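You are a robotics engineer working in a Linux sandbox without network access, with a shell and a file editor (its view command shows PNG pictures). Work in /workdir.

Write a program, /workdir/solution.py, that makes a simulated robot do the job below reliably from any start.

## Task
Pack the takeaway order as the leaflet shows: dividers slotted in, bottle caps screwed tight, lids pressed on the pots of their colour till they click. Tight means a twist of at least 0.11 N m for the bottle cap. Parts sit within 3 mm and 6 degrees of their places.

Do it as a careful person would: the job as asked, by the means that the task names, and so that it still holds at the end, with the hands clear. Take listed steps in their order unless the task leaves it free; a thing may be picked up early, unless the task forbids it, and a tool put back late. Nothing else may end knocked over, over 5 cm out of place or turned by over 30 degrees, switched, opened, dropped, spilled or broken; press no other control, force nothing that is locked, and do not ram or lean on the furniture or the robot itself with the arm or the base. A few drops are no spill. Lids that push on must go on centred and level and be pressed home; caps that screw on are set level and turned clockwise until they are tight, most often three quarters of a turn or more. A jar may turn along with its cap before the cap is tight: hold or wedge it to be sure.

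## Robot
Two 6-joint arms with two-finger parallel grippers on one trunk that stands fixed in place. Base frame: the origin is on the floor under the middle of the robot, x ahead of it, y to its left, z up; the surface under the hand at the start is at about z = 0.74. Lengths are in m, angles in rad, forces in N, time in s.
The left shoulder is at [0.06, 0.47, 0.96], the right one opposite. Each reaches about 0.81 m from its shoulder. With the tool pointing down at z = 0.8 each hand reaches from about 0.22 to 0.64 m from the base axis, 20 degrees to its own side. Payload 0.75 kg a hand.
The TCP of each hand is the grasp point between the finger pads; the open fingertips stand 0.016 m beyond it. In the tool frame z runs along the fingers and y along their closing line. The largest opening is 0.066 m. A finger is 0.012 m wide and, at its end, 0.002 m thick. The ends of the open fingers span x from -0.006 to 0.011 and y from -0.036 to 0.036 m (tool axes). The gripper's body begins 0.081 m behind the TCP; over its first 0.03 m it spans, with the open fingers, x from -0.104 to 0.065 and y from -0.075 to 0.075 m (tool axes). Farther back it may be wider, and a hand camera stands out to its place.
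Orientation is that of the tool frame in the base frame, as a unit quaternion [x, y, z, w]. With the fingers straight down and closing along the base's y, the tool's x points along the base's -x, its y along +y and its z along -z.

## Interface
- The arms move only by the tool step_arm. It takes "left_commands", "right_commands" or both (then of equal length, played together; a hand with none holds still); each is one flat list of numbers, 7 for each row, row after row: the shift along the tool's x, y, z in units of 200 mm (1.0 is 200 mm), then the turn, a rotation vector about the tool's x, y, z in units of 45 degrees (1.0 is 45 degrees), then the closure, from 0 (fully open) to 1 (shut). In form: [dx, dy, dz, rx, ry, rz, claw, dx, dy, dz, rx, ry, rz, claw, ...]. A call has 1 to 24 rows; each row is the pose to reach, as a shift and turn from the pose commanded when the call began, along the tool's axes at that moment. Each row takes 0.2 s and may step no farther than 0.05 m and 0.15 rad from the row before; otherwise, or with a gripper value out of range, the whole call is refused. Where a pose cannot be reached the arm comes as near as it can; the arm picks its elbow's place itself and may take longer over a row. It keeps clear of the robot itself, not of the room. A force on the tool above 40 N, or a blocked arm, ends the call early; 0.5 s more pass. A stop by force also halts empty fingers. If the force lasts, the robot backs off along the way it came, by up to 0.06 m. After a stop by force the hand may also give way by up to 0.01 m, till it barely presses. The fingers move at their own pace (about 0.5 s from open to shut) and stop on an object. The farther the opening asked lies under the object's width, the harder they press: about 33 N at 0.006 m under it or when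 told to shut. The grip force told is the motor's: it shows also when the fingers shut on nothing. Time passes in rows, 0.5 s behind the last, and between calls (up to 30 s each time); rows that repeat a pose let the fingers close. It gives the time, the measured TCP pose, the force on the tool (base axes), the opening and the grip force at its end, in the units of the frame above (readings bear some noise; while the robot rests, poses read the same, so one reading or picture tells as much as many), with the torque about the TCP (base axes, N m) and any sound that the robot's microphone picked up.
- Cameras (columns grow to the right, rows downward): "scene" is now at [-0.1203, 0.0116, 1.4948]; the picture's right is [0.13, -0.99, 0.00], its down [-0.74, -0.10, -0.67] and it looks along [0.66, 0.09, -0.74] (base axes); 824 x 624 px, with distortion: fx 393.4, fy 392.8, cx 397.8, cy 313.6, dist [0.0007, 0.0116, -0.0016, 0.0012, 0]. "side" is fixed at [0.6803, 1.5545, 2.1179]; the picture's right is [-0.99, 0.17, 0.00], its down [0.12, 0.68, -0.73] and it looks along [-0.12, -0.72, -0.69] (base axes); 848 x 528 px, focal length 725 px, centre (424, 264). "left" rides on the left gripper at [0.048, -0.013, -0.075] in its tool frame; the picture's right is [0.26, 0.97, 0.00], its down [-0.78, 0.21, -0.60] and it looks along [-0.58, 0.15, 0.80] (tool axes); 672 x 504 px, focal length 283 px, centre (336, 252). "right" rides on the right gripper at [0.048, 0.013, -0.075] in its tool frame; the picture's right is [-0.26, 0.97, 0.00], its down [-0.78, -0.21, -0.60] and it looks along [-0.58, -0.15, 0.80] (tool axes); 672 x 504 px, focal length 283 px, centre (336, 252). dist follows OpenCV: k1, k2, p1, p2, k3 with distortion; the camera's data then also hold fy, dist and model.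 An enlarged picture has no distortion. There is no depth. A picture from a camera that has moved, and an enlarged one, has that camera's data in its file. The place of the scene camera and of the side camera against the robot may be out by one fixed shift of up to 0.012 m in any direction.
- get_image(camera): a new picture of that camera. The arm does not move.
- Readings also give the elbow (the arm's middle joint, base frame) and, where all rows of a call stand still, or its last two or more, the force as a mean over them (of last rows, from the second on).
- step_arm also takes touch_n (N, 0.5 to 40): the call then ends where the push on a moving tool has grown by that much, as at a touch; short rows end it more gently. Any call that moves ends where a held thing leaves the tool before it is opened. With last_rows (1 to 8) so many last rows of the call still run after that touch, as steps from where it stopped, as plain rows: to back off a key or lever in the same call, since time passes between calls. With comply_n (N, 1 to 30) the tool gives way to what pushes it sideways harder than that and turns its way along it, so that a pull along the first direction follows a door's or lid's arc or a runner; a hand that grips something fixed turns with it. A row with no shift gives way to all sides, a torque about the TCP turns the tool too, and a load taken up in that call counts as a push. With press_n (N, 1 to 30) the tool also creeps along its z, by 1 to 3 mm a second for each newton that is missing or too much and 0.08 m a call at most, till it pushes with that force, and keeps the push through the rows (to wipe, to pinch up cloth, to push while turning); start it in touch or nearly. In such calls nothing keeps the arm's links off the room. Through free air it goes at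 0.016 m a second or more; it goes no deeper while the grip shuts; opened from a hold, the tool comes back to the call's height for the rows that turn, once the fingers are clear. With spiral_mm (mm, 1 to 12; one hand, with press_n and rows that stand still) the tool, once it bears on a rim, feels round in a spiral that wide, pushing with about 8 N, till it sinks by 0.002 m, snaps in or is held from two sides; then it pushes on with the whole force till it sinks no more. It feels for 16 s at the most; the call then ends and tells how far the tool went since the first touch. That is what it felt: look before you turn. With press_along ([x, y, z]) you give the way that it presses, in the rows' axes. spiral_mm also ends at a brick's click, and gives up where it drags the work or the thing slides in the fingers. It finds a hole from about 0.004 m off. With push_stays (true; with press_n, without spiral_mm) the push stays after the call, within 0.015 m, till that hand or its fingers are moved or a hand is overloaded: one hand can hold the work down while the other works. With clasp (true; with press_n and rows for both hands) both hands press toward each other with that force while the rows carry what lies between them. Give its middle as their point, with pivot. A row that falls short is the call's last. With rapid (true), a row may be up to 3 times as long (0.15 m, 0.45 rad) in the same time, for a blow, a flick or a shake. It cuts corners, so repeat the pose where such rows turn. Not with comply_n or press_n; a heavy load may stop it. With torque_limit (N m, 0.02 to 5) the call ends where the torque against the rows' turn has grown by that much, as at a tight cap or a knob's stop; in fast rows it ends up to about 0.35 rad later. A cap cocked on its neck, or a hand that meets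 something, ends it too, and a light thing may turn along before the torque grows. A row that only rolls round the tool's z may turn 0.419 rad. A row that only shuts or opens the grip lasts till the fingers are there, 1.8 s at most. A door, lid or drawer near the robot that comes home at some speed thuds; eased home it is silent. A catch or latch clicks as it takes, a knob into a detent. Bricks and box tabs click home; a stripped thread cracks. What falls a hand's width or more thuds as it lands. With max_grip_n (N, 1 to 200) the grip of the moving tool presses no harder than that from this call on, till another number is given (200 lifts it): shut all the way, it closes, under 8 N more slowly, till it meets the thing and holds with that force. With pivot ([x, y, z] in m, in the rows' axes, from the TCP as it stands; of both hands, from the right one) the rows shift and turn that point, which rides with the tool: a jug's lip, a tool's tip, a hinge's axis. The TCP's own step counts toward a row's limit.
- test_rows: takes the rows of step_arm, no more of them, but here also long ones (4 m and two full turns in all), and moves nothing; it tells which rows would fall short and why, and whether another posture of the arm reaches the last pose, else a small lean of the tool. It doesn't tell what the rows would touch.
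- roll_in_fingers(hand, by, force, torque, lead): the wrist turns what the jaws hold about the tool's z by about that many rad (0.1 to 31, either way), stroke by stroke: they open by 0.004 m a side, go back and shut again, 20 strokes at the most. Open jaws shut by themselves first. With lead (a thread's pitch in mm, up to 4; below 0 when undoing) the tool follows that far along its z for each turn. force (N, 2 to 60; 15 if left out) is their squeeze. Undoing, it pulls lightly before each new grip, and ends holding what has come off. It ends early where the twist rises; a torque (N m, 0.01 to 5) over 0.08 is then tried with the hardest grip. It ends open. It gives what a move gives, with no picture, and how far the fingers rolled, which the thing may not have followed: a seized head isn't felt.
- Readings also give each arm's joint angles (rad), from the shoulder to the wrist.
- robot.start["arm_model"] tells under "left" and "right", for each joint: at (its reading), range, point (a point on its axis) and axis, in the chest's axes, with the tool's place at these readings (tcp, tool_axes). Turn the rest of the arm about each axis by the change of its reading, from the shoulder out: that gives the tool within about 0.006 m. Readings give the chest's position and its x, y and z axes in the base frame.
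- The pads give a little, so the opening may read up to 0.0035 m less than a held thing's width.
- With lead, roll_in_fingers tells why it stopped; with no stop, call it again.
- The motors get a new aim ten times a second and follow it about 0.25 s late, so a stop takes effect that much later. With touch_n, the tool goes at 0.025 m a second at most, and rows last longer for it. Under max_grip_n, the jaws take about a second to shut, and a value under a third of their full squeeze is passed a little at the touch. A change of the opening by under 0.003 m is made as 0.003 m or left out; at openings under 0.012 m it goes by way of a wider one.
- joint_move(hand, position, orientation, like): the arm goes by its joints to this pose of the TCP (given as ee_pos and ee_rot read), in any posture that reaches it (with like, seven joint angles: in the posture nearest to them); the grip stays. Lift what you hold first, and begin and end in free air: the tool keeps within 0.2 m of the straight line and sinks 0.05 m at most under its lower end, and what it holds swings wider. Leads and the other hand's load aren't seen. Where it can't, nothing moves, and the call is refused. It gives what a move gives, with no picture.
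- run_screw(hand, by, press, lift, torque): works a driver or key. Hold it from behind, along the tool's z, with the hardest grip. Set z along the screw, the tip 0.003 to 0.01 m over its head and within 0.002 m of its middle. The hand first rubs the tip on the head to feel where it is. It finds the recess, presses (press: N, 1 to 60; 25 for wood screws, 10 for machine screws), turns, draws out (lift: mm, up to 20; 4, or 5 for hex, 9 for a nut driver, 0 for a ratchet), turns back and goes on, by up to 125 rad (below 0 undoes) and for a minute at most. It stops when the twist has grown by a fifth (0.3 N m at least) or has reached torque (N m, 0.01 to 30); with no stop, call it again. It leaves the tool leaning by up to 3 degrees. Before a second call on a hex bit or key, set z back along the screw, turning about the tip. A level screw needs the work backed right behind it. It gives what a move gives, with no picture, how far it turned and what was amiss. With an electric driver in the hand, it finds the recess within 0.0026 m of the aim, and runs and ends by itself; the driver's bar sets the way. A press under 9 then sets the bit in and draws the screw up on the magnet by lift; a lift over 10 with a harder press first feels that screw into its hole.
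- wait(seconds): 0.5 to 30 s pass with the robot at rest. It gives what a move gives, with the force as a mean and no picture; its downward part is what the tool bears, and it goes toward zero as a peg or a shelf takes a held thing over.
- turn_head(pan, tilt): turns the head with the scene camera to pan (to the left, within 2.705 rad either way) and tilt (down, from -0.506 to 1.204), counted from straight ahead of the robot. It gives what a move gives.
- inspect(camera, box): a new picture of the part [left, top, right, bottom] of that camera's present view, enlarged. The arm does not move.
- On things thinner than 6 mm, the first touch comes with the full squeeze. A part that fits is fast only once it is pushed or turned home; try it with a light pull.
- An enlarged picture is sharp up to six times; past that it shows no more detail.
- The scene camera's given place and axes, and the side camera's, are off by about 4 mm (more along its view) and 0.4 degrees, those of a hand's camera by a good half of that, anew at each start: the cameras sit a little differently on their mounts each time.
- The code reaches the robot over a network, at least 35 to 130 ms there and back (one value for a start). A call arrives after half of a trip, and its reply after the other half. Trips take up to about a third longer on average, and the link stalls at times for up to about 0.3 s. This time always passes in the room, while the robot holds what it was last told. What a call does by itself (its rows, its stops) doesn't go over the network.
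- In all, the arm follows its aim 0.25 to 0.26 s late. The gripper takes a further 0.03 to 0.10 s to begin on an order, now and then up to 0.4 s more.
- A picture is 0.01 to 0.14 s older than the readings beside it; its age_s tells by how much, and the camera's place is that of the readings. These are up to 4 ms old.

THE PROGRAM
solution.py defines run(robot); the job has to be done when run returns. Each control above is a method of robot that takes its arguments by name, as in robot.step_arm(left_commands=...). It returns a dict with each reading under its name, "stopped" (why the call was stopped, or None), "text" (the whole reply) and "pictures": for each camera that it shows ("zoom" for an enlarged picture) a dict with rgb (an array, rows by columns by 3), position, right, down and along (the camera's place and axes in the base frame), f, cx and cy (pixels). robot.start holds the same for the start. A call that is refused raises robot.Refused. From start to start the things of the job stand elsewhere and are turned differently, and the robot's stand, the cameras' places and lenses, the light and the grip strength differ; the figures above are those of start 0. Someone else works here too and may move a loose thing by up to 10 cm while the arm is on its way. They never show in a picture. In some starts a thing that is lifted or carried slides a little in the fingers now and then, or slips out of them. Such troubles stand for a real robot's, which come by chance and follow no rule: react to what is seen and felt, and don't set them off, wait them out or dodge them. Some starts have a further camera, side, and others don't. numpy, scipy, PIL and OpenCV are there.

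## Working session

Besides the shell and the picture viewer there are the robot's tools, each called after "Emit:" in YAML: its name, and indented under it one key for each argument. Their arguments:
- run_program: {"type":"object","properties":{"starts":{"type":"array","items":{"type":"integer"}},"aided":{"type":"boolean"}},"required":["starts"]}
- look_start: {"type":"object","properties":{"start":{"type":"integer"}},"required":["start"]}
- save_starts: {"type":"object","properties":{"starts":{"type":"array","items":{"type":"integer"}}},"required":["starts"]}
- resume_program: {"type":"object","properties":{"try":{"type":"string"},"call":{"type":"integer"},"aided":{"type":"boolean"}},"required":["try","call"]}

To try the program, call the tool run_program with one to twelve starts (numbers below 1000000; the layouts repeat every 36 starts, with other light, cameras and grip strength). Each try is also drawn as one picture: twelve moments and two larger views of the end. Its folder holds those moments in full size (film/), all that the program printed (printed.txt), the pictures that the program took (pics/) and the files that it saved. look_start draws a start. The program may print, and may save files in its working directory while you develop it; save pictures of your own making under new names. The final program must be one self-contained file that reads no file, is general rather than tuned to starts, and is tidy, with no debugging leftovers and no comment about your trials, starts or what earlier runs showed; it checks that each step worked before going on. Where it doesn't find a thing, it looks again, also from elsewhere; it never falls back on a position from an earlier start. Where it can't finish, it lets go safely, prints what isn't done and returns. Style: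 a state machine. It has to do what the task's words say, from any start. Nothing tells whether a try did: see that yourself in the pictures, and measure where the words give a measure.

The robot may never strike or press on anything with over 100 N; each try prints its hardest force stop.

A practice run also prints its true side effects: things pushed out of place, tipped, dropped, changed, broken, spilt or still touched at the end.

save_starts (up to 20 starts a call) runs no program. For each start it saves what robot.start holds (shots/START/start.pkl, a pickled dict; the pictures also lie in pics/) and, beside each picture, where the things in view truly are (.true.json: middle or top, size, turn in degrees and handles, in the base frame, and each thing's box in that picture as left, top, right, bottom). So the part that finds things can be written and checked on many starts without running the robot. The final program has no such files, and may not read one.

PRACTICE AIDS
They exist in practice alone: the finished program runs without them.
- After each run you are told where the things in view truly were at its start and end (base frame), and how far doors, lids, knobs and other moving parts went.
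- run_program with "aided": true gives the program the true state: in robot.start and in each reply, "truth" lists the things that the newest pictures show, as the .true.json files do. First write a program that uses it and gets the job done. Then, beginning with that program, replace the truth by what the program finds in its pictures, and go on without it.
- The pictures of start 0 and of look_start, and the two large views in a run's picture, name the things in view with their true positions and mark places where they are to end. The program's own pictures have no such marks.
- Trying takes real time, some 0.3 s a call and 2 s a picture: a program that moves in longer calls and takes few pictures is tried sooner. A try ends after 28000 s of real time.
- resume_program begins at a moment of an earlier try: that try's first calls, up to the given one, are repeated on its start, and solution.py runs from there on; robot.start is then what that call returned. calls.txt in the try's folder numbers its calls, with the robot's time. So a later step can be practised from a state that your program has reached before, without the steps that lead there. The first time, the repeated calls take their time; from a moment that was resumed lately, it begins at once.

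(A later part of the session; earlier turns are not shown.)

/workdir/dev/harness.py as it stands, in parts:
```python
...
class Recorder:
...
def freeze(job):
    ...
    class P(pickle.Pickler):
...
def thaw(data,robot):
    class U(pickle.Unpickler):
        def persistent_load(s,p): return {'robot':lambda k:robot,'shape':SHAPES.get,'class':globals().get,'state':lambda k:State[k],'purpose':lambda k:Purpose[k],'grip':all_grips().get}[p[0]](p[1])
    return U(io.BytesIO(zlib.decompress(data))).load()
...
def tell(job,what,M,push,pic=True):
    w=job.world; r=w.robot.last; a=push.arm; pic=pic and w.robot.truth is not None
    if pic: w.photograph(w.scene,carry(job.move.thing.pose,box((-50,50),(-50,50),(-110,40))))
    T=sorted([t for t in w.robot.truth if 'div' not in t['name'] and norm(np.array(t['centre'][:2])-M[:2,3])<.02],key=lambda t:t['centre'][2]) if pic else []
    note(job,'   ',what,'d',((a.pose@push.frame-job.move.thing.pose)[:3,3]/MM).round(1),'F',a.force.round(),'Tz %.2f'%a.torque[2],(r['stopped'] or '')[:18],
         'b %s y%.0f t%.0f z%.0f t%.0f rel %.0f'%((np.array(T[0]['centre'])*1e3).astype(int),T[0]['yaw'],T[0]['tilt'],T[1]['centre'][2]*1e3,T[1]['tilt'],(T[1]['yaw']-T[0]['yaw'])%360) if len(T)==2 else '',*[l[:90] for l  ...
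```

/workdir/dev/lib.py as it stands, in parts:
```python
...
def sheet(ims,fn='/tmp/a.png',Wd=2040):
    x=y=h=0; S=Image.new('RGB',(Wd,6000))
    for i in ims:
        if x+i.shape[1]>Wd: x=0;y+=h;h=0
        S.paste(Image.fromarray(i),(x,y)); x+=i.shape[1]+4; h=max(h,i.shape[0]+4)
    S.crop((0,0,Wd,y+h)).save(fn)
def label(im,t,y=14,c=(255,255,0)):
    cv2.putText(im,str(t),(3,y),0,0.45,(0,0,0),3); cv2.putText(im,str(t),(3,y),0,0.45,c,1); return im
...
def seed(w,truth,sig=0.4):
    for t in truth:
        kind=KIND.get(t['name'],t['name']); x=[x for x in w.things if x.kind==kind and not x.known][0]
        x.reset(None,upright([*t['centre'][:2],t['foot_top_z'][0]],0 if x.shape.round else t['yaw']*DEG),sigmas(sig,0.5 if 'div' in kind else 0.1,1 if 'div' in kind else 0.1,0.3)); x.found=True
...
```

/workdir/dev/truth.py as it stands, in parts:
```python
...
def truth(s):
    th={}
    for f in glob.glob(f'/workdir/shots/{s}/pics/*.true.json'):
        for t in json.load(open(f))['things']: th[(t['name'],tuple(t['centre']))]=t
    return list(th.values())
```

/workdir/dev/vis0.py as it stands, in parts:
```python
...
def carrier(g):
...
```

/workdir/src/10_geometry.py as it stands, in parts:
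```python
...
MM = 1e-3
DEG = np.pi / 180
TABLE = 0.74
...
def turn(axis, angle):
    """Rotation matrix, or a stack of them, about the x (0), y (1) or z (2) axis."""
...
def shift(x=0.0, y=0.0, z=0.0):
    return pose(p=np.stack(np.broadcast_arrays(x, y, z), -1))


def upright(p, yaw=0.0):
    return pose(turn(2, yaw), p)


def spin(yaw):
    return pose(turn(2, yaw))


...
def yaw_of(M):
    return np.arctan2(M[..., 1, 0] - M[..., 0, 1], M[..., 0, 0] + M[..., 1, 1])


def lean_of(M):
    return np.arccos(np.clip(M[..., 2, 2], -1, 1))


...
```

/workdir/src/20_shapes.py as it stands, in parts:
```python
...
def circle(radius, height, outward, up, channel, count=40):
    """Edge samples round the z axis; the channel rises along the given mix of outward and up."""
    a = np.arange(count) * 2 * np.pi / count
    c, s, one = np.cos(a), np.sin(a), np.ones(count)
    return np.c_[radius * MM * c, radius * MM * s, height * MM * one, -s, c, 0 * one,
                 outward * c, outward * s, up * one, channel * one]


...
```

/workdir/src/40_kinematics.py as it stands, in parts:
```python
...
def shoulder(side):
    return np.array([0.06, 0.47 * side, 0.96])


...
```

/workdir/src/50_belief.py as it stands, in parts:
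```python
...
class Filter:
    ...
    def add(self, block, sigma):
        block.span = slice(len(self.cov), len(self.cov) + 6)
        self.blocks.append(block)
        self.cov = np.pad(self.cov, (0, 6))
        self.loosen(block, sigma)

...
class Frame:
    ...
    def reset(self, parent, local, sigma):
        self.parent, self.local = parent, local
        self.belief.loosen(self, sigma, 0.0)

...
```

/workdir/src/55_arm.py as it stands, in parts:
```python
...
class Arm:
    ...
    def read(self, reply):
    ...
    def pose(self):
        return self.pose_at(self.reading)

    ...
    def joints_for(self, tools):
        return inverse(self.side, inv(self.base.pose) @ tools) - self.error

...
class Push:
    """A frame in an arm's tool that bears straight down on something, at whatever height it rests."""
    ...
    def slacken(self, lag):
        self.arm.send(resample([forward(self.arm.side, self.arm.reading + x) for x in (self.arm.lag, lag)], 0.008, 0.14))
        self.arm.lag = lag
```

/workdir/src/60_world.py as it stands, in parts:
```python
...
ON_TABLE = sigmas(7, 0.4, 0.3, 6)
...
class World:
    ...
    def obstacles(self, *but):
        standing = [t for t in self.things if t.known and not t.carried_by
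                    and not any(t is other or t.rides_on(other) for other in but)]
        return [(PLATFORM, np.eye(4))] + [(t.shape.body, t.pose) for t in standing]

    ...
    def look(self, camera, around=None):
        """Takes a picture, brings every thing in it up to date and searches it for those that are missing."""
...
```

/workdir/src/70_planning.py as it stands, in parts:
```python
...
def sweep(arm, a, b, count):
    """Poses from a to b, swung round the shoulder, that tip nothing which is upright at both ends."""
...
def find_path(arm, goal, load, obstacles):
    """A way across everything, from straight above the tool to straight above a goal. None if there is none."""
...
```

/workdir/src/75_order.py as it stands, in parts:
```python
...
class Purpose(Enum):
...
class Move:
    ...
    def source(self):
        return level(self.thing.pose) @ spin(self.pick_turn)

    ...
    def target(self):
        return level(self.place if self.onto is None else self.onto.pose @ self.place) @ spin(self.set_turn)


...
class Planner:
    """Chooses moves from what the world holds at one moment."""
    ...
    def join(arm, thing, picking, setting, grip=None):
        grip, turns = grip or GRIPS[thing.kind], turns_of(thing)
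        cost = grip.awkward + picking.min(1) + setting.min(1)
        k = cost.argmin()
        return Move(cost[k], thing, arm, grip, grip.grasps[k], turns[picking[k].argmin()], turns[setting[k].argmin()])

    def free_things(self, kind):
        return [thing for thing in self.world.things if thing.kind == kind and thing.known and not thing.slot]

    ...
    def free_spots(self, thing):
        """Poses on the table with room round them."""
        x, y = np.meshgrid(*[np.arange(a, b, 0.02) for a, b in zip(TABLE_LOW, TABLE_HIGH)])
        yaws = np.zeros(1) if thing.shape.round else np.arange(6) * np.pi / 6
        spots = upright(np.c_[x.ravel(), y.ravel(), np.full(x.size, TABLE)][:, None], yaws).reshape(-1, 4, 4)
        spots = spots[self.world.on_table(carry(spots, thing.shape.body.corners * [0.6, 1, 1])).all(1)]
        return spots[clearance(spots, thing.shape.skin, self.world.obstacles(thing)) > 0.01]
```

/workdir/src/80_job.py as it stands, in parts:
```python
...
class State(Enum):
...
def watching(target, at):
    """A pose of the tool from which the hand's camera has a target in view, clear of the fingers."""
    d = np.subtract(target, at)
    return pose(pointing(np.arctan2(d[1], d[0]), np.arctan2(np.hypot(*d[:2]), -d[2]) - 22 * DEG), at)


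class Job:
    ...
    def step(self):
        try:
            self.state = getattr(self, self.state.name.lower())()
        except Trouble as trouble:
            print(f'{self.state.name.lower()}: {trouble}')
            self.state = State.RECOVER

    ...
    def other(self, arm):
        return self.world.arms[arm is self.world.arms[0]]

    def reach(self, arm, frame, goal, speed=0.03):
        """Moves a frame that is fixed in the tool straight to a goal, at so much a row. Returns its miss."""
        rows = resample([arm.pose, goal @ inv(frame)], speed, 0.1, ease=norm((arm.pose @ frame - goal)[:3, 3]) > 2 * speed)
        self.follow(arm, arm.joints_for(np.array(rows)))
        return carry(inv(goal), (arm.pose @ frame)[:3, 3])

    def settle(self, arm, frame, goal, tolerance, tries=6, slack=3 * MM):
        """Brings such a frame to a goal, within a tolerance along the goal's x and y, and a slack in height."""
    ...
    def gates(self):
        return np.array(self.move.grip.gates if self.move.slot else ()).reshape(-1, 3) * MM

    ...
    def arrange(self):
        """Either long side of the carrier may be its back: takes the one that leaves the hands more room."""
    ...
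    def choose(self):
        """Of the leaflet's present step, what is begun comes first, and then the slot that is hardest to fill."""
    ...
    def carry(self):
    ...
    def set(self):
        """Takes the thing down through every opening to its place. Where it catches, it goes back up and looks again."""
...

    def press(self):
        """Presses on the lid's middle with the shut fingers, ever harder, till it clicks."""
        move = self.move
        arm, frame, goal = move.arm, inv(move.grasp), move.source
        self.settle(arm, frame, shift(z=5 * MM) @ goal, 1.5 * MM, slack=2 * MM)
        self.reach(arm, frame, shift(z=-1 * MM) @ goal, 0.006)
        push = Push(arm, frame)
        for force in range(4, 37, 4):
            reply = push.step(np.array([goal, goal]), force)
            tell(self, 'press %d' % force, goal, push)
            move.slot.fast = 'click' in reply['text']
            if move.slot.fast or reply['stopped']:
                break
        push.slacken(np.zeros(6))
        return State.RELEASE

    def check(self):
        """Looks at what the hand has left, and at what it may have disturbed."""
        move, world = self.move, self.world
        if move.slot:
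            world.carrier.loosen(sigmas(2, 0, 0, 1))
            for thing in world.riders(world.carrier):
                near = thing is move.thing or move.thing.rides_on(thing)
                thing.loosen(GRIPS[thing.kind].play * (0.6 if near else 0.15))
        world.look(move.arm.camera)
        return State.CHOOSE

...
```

```bash
cd /workdir; cat dev/truth.py; python3 - <<'E'
import re
s=open('/workdir/src/80_job.py').read()
a=s.index("    def press(self):"); b=s.index("    def check(self):")
s=s[:a]+'''    def press(self):
        """Presses on the lid's middle with the shut fingers, ever harder, till it clicks."""
        move = self.move
        arm, frame = move.arm, inv(move.grasp)
        self.settle(arm, frame, shift(z=4 * MM) @ move.source, 1.5 * MM, slack=2 * MM)
        self.reach(arm, frame, shift(z=-2 * MM) @ move.source, 0.006)
        push, spot = Push(arm, frame), arm.pose @ frame
        for force in range(6, 31, 3):
            reply = push.step(np.array([spot, spot]), force)
            tell(self, 'press %d' % force, spot, push)
            if self.clicked() or reply['stopped']:
                break
        push.slacken(np.zeros(6))
        return State.RELEASE

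'''+s[b:]
open('/workdir/src/80_job.py','w').write(s)
E
cat > dev/plan.py <<'E'
"""plan.py N...: plans whole jobs offline with ideal moves."""
exec(open('/workdir/dev/lib.py').read())
exec(open('/workdir/dev/truth.py').read())
class Fake:
    def __init__(s,n): s.start=pickle.load(open(f'/workdir/shots/{n}/start.pkl','rb')); s.n=0; s.notes=[]; s.clock=0
def setup(n):
    import os
    job=Job(Fake(n)); w=job.world; fn=f'/tmp/lay{n}.pkl'
    if not os.path.exists(fn):
        w.photograph=lambda c,a=None: w.robot.start['pictures'][c.name]
        for c in (w.scene,w.arms[0].camera,w.arms[1].camera): w.look(c)
        seen={t.kind:t.pose for t in w.things if t.known and t.kind in('rack','leaflet','green lid','yellow lid')}
        pickle.dump(seen,open(fn,'wb')); job=Job(Fake(n)); w=job.world
    seen=pickle.load(open(fn,'rb'))
    for t in w.things: t.found=False; t.parent=None
    seed(w,truth(n))
    for t in w.things:
        if not t.known and t.kind in seen: t.reset(None,upright([*seen[t.kind][:2,3],TABLE],yaw_of(seen[t.kind])),ON_TABLE); t.found=True
    for t in w.things[3:]:
        if not t.known:
            sp=Planner(w).free_spots(t); t.reset(None,sp[w.rng.integers(len(sp))],ON_TABLE); t.found=True
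    return job
FAIL=[]
def go_to(job,a,goal,out):
    load=carry(a.held.local,a.held.shape.skin) if a.held else np.zeros((0,3))
    p=find_path(a,goal,load,job.world.obstacles())
    if p is None: out.append('!'); FAIL.append((freeze(job),a.name,goal))
    a.reading=a.joints_for(goal)
def play(job,limit=60):
    w=job.world; out=[]; PARK=lambda arm: watching([0.43, 0.08, 0.76], [0.25, 0.48 * arm.side, 1.1]); parked=set()
    for a in w.arms: go_to(job,a,PARK(a),out); parked.add(a)
    job.arrange()
    while len(out)<limit:
        try:
            if job.choose() is not State.APPROACH: break
        except Trouble as e:
            out.append('[%s]'%e); s=job.move.slot; t=Planner(w).free_things(s.kind)
            if not s.thing: s.thing=t[0]; t[0].slot=s; t[0].reset(s.below.thing if s.below else w.carrier,s.place,ON_TABLE)
            else: s.fast=True
            continue
        m=job.move; a=m.arm; g=m.grip; o=job.other(a)
        if o not in parked: go_to(job,o,PARK(o),out); parked.add(o)
        parked.discard(a)
        a.opening=(g.width+g.spare)*MM; go_to(job,a,shift(z=g.rise)@m.source@m.grasp,out)
        lean=lean_of(m.grasp@pose(turn(0,np.pi)))/DEG
        name='%s%s:%s%.0f%s%s'%(m.thing.kind[:2],m.thing.kind[-1] if 'pot' in m.thing.kind or 'lid' in m.thing.kind else '',a.name[0],m.cost,'@%.0f'%lean if lean>1 else '','' if m.slot else 'R')
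        if m.purpose is Purpose.SCREW:
            m.slot.fast=True; name='T'+name[2:]+'/%.0f'%(m.span/DEG); a.reading=a.joints_for(shift(z=g.rise)@m.source@spin(-m.span)@m.grasp)
        elif m.purpose is Purpose.PRESS: m.slot.fast=True; name='P'+name[3:]
        else:
            a.reading=a.joints_for(shift(z=.03)@m.source@m.grasp); a.opening=g.width*MM
            m.thing.reset(a,inv(m.grasp),ON_TABLE); a.held=m.thing
            go_to(job,a,shift(z=job.gates()[:,0].max(initial=0)+.01)@m.target@m.grasp,out)
            a.held=None; a.reading=a.joints_for(shift(z=g.rise)@m.target@m.grasp); a.opening=(g.width+g.slack)*MM
            m.thing.reset(m.onto,m.place@spin(m.set_turn),ON_TABLE)
            if m.thing.slot: m.thing.slot.thing=None
            m.thing.slot=m.slot
            if m.slot: m.slot.thing=m.thing
        if m.cost>8 or not m.slot or out[-1:]==['!'] or '-v' in sys.argv: out.append(name)
    return out
if __name__=='__main__':
    for n in [int(x) for x in sys.argv[1:] if x[0]!='-']:
        t0=time.time(); job=setup(n); FAIL.clear(); out=play(job)
        print(n,'%.0fs'%(time.time()-t0),' '.join(out),flush=True); pickle.dump(FAIL,open(f'/tmp/fail{n}.pkl','wb'))
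E
export OMP_NUM_THREADS=1 OPENBLAS_NUM_THREADS=1; (python3 dev/plan.py 0 1 2 3 4 5 6 7 8 > /tmp/pa.txt 2>&1 &  python3 dev/plan.py 9 10 11 12 13 14 15 16 17 > /tmp/pb.txt 2>&1; wait); cat /tmp/pa.txt /tmp/pb.txt
```

```text
import json,glob,numpy as np
def truth(s):
    th={}
    for f in glob.glob(f'/workdir/shots/{s}/pics/*.true.json'):
        for t in json.load(open(f))['things']: th[(t['name'],tuple(t['centre']))]=t
    return list(th.values())
0 21s ! sh:l9@50 ! sh:r2@22 P:l10 P:r10@8 P:l10
1 29s [no hand can get at the short divider] [no hand can get at the short divider] ret:r11@36R grt:r8@15R [no hand can get at the green lid] P:l10 red:r9R P:l10 P:l10
2 22s ! lo:l8@43 ! sh:r2@22 to:l8R P:l10 P:l10 P:l10@8
3 18s to:l7R grt:r8@29 grd:r9R P:l10 P:l11@15 P:r11@15
4 20s lo:l9@36 yet:r9@22R ret:r9@8R grt:r8R P:l10 P:l10 P:l10@8
5 21s lo:l8@43 grt:r8R ret:r8@8R P:l10 P:l10 P:l10
6 21s to:l6R [no hand can get at the green lid] P:r10 P:l10 P:r10@8
7 21s sh:r12@43 to:l6R [no hand can get at the toast] P:l10 P:r10 P:l10
8 31s to:l10@22 [no hand can get at the toast] yet:r11@43R grt:r9@22R ret:r8R red:r10@22R grd:r10R yed:r12@43R P:l10 P:l11@15 P:l10
9 23s yet:r9@29R ret:r8@8R P:l10 P:l10 P:l10
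10 41s ret:r10@22R grt:r8@15R grd:r12@43R red:r8R yed:r8@15R P:l10@8 P:l10 P:l10
11 23s to:l6R P:l10 P:r10 P:r10
12 20s [no hand can get at the short divider] grd:l10@8R P:r12@29 P:r11@15 P:r10
13 21s [no hand can get at the short divider] ret:r9@50 grt:r8R P:l10 P:l10 P:l10
14 27s ret:r10@29R grt:r9@15R yet:r9@8R yed:r8@8R P:l10 P:l10 P:l10
15 19s to:l12R grd:l9@8R P:r11@15 P:r10 P:r10
16 23s ret:r8R grt:r8@8R grd:r9R red:r8R P:l10 P:l10@8 P:l10
17 24s [no hand can get at the short divider] [no hand can get at the short divider] to:r11@36R grt:r10@29R grd:r9R P:l10 P:l10 P:l10
```

```bash
cd /workdir; cat > /tmp/g1.py <<'E'
__name__='x'
exec(open('/workdir/dev/plan.py').read())
ims=[]
for n in (0,1,7,8,12,13,17,6):
    job=setup(n); w=job.world
    im=np.full((400,660,3),255,'u1'); P=lambda X: (np.c_[(0.85-X[:,1])*430,(0.95-X[:,0])*430]).astype('i4')
    for t in w.things:
        if t.known: cv2.polylines(im,[cv2.convexHull(P(carry(t.pose,t.shape.body.corners)))],True,{'red':(255,0,0),'green':(0,160,0),'yellow':(200,180,0),'blue':(0,0,255)}.get(t.shape.colour,(0,0,0)),1)
    for s in (1,-1):
        for r,c in((.58,(255,150,150)),(.7,(200,200,255))): cv2.circle(im,tuple(P(shoulder(s)[None])[0].tolist()),int(r*430),c,1)
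    ims.append(label(im,n))
    d=lambda p:'%.3f/%.3f'%tuple(norm((p-shoulder(s))[:2]) for s in (1,-1))
    print(n,'div',[d(t.position) for t in w.things[3:6]],'slots',[d(carry(w.carrier.pose,[x,0,0])) for x in(-.117,-.0325,.0325,.117)],'toast',[d(t.position) for t in w.things if t.kind=='toast'])
sheet(ims,Wd=2000)
E
python3 /tmp/g1.py
```

```text
Traceback (most recent call last):
  File "/tmp/g1.py", line 2, in <module>
    exec(open('/workdir/dev/plan.py').read())
    ~~~~^^^^^^^^^^^^^^^^^^^^^^^^^^^^^^^^^^^^^
  File "<string>", line 2, in <module>
  File "<string>", line 4, in <module>
  File "/workdir/src/75_order.py", line 11, in <module>
    @dataclass(eq=False)
     ~~~~~~~~~^^^^^^^^^^
AttributeError: 'NoneType' object has no attribute '__dict__'. Did you mean: '__dir__'?
```

View /tmp/a.png

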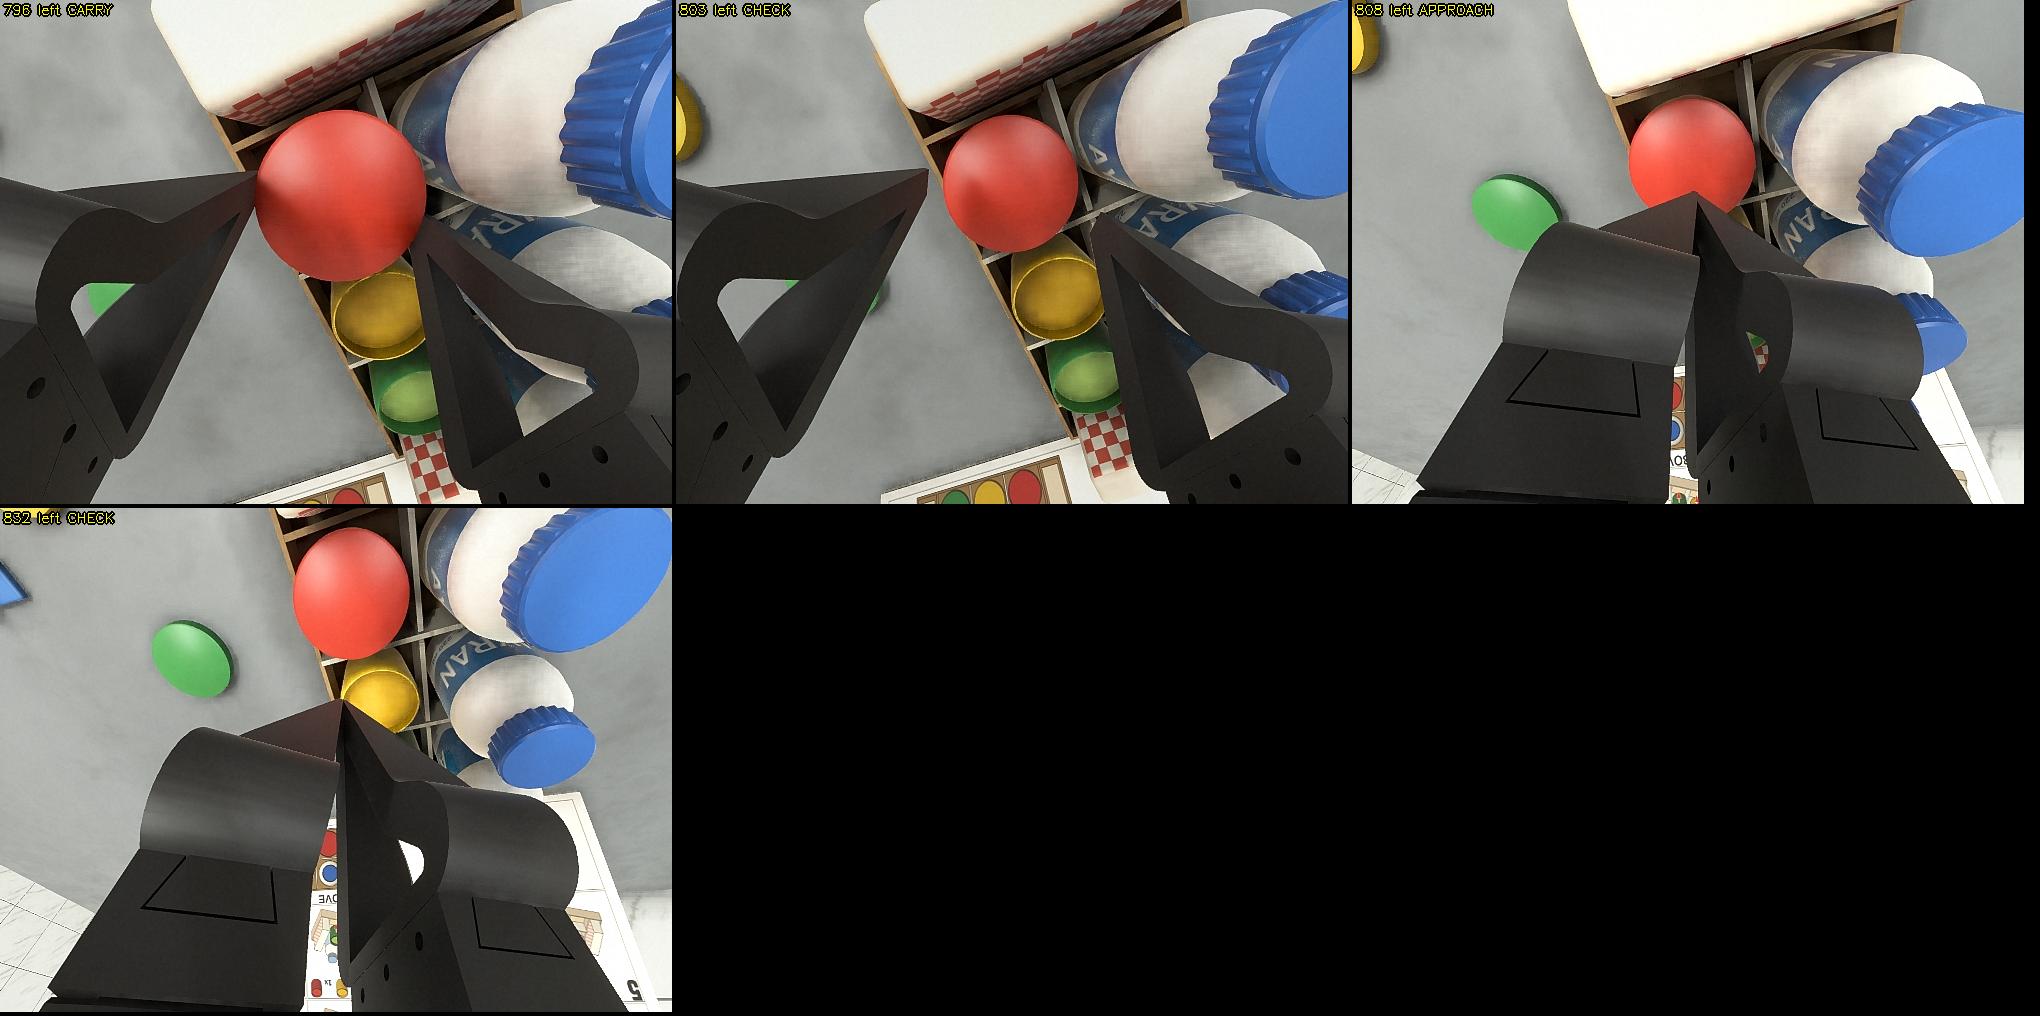

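```bash
cd /workdir; sed -i "s/^if __name__=='__main__':/if sys.argv[0].endswith('plan.py'):/" dev/plan.py; sed -i '1d' /tmp/g1.py; python3 /tmp/g1.py
```

```text
0 div ['0.752/0.346', '0.728/0.293', '0.738/0.318'] slots ['0.468/0.748', '0.526/0.677', '0.576/0.625', '0.644/0.562'] toast ['0.436/1.001', '0.308/1.089']
1 div ['0.822/0.454', '0.798/0.379', '0.809/0.416'] slots ['0.573/0.578', '0.533/0.660', '0.509/0.724', '0.489/0.807'] toast ['0.489/0.986', '0.342/0.898']
7 div ['0.803/0.312', '0.781/0.251', '0.791/0.281'] slots ['0.493/0.727', '0.551/0.657', '0.601/0.604', '0.668/0.541'] toast ['0.448/0.831', '0.648/0.994']
8 div ['0.742/0.508', '0.727/0.433', '0.733/0.471'] slots ['0.533/0.595', '0.568/0.659', '0.602/0.711', '0.653/0.782'] toast ['0.342/0.862', '0.727/1.109']
12 div ['0.793/0.287', '0.760/0.242', '0.775/0.263'] slots ['0.610/0.725', '0.596/0.643', '0.594/0.580', '0.601/0.499'] toast ['0.267/1.038', '0.248/0.819']
13 div ['0.749/0.372', '0.734/0.308', '0.741/0.339'] slots ['0.447/0.787', '0.499/0.714', '0.544/0.659', '0.609/0.591'] toast ['0.481/0.909', '0.300/0.798']
17 div ['0.797/0.362', '0.777/0.295', '0.787/0.328'] slots ['0.478/0.761', '0.513/0.679', '0.548/0.617', '0.601/0.537'] toast ['0.730/0.664', '0.540/1.014']
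6 div ['0.797/0.328', '0.778/0.264', '0.787/0.295'] slots ['0.512/0.686', '0.578/0.620', '0.632/0.572', '0.705/0.516'] toast ['0.379/0.811', '0.355/0.966']
```

View /tmp/a.png

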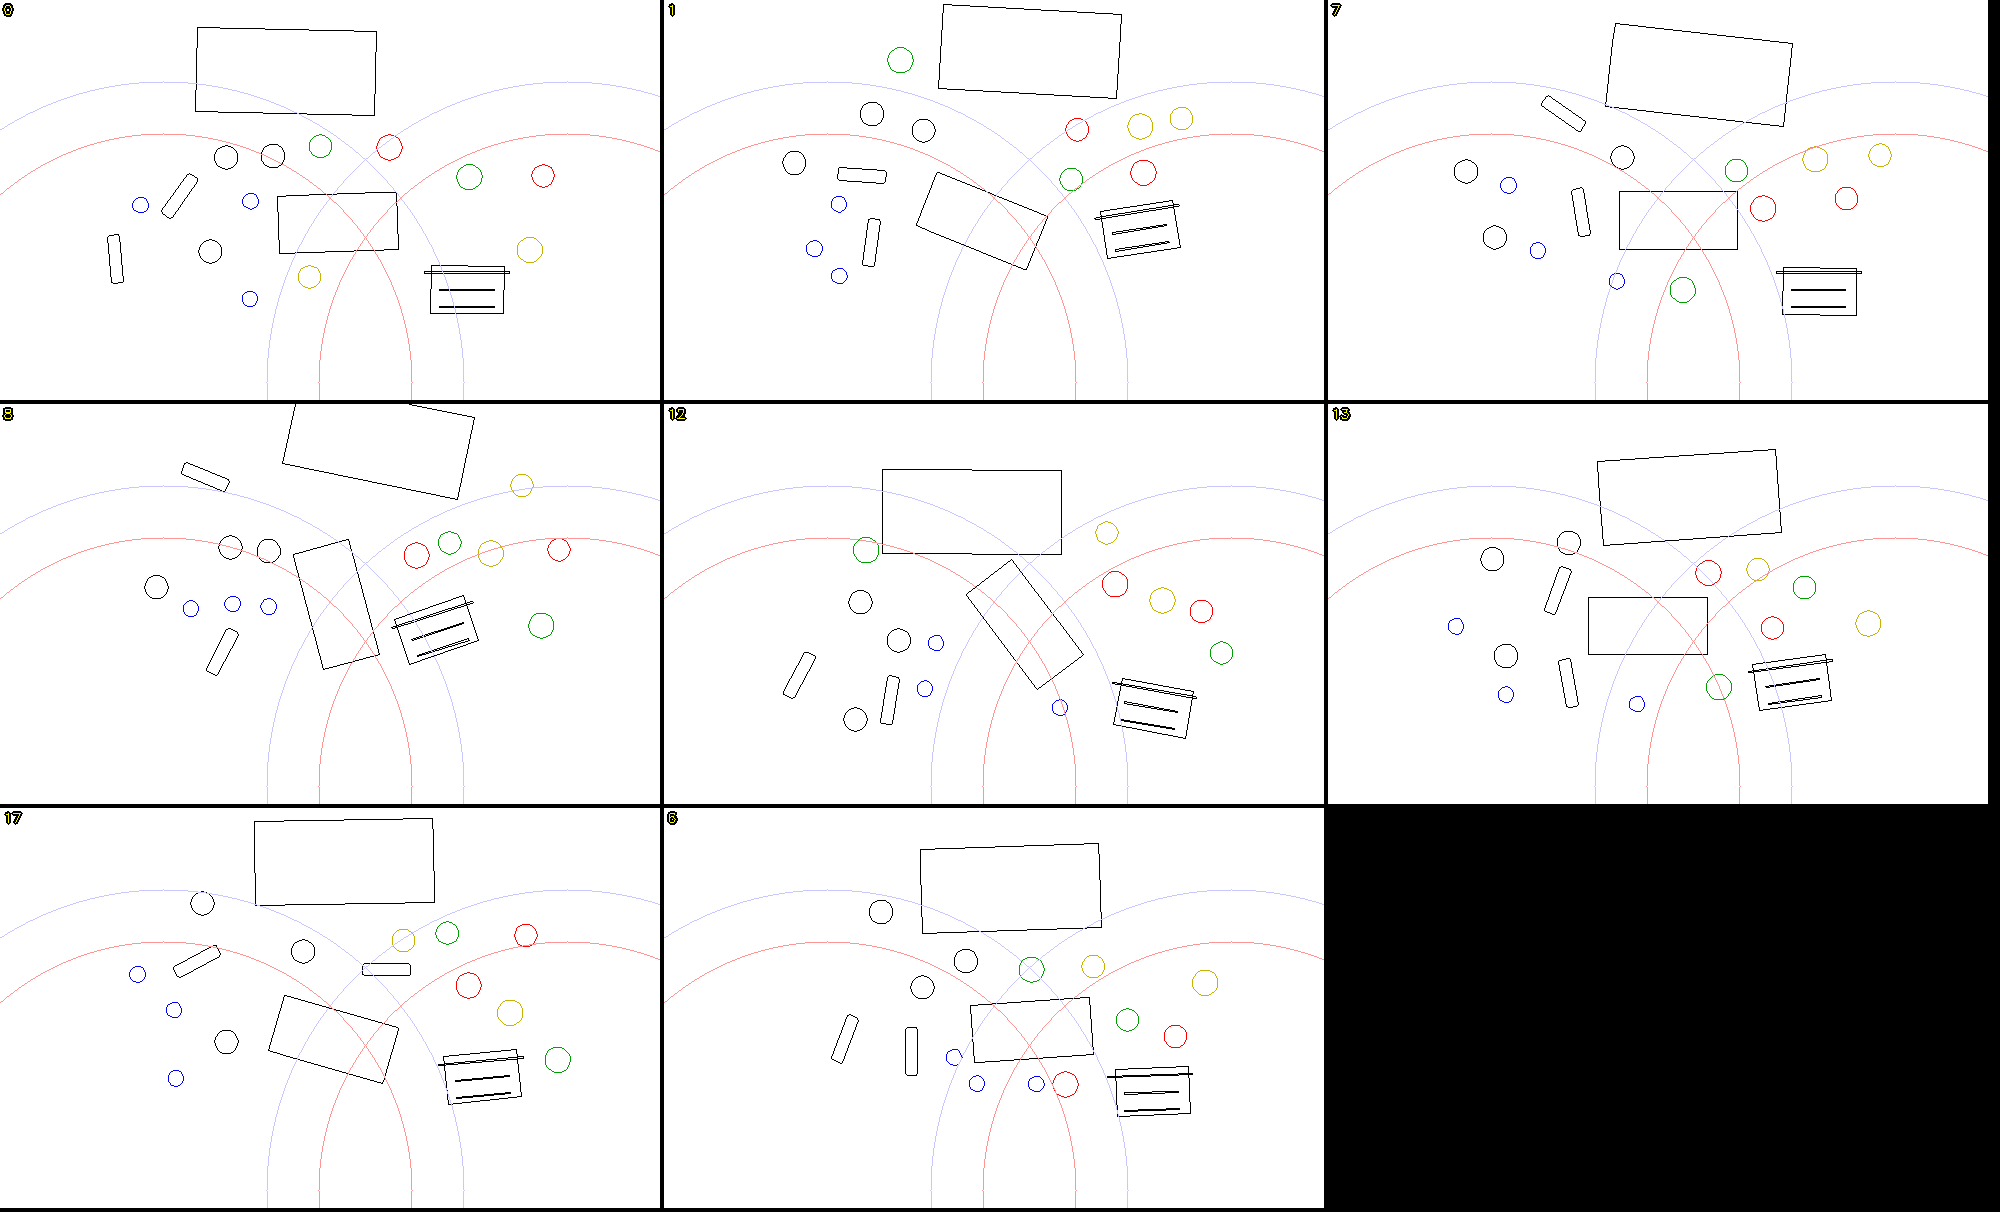

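```bash
cd /workdir; cat > /tmp/g2.py <<'E'
exec(open('/workdir/dev/plan.py').read())
for n in map(int,sys.argv[1:]):
    for data,name,goal in pickle.load(open(f'/tmp/fail{n}.pkl','rb')):
        job=thaw(data,Fake(n)); a=job.world.arms[name=='right']
        print(n,name,'held',a.held and a.held.kind); 
        p=sweep(a,a.pose,goal,9)
        for dz in (0,.08): print(a.joints_for(shift(z=dz)@p).round(2).T)
E
python3 /tmp/g2.py 0
```

```text
0 left held short divider
[[ 1.18  1.17  1.16  1.15  1.15  1.14  1.13  1.12  1.11]
 [ 1.04  0.96  0.9   0.84  0.78  0.73  0.68  0.64  0.59]
 [ 0.93  1.08  1.21  1.32  1.43  1.53  1.62  1.71  1.79]
 [ 0.74  0.58  0.03 -0.89 -1.26 -1.36 -1.37 -1.33 -1.27]
 [ 0.45  0.28  0.16  0.18  0.3   0.44  0.57  0.7   0.82]
 [-0.95 -0.69 -0.04  1.    1.5   1.73  1.88  2.    2.11]]
[[ 1.18  1.17  1.16  1.15  1.15  1.14  1.13  1.12  1.11]
 [ 0.91  0.83  0.76  0.7   0.64  0.58  0.52  0.47  0.42]
 [ 0.9   1.05  1.18  1.3   1.4   1.5   1.59  1.68  1.76]
 [ 0.57  0.38  0.02 -0.47 -0.84 -1.03 -1.11 -1.13 -1.11]
 [ 0.57  0.42  0.33  0.32  0.39  0.5   0.63  0.77  0.9 ]
 [-0.76 -0.48 -0.02  0.57  1.05  1.36  1.57  1.72  1.86]]
0 left held None
[[ 1.11  0.9   0.68  0.47  0.26  0.04 -0.17 -0.39 -0.6 ]
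 [ 0.61  0.44  0.28  0.11 -0.06 -0.22 -0.36 -0.49 -0.59]
 [ 1.79  1.92  2.03  2.11  2.16  2.18  2.17  2.13  2.06]
 [-1.29 -1.38 -1.26 -0.22  0.5   0.6   0.6   0.57  0.53]
 [ 0.81  0.56  0.31  0.19  0.41  0.73  1.07  1.41  1.75]
 [ 2.13  1.94  1.56  0.27 -0.7  -1.02 -1.25 -1.45 -1.67]]
[[ 1.11  0.9   0.68  0.47  0.26  0.04 -0.17 -0.39 -0.6 ]
 [ 0.44  0.28  0.13 -0.02 -0.16 -0.28 -0.39 -0.47 -0.53]
 [ 1.76  1.86  1.93  1.97  1.98  1.97  1.92  1.85  1.75]
 [-1.12 -1.06 -0.73 -0.09  0.31  0.47  0.54  0.56  0.57]
 [ 0.89  0.64  0.45  0.46  0.67  0.97  1.3   1.64  1.96]
 [ 1.88  1.56  0.98  0.13 -0.48 -0.83 -1.09 -1.31 -1.54]]
```

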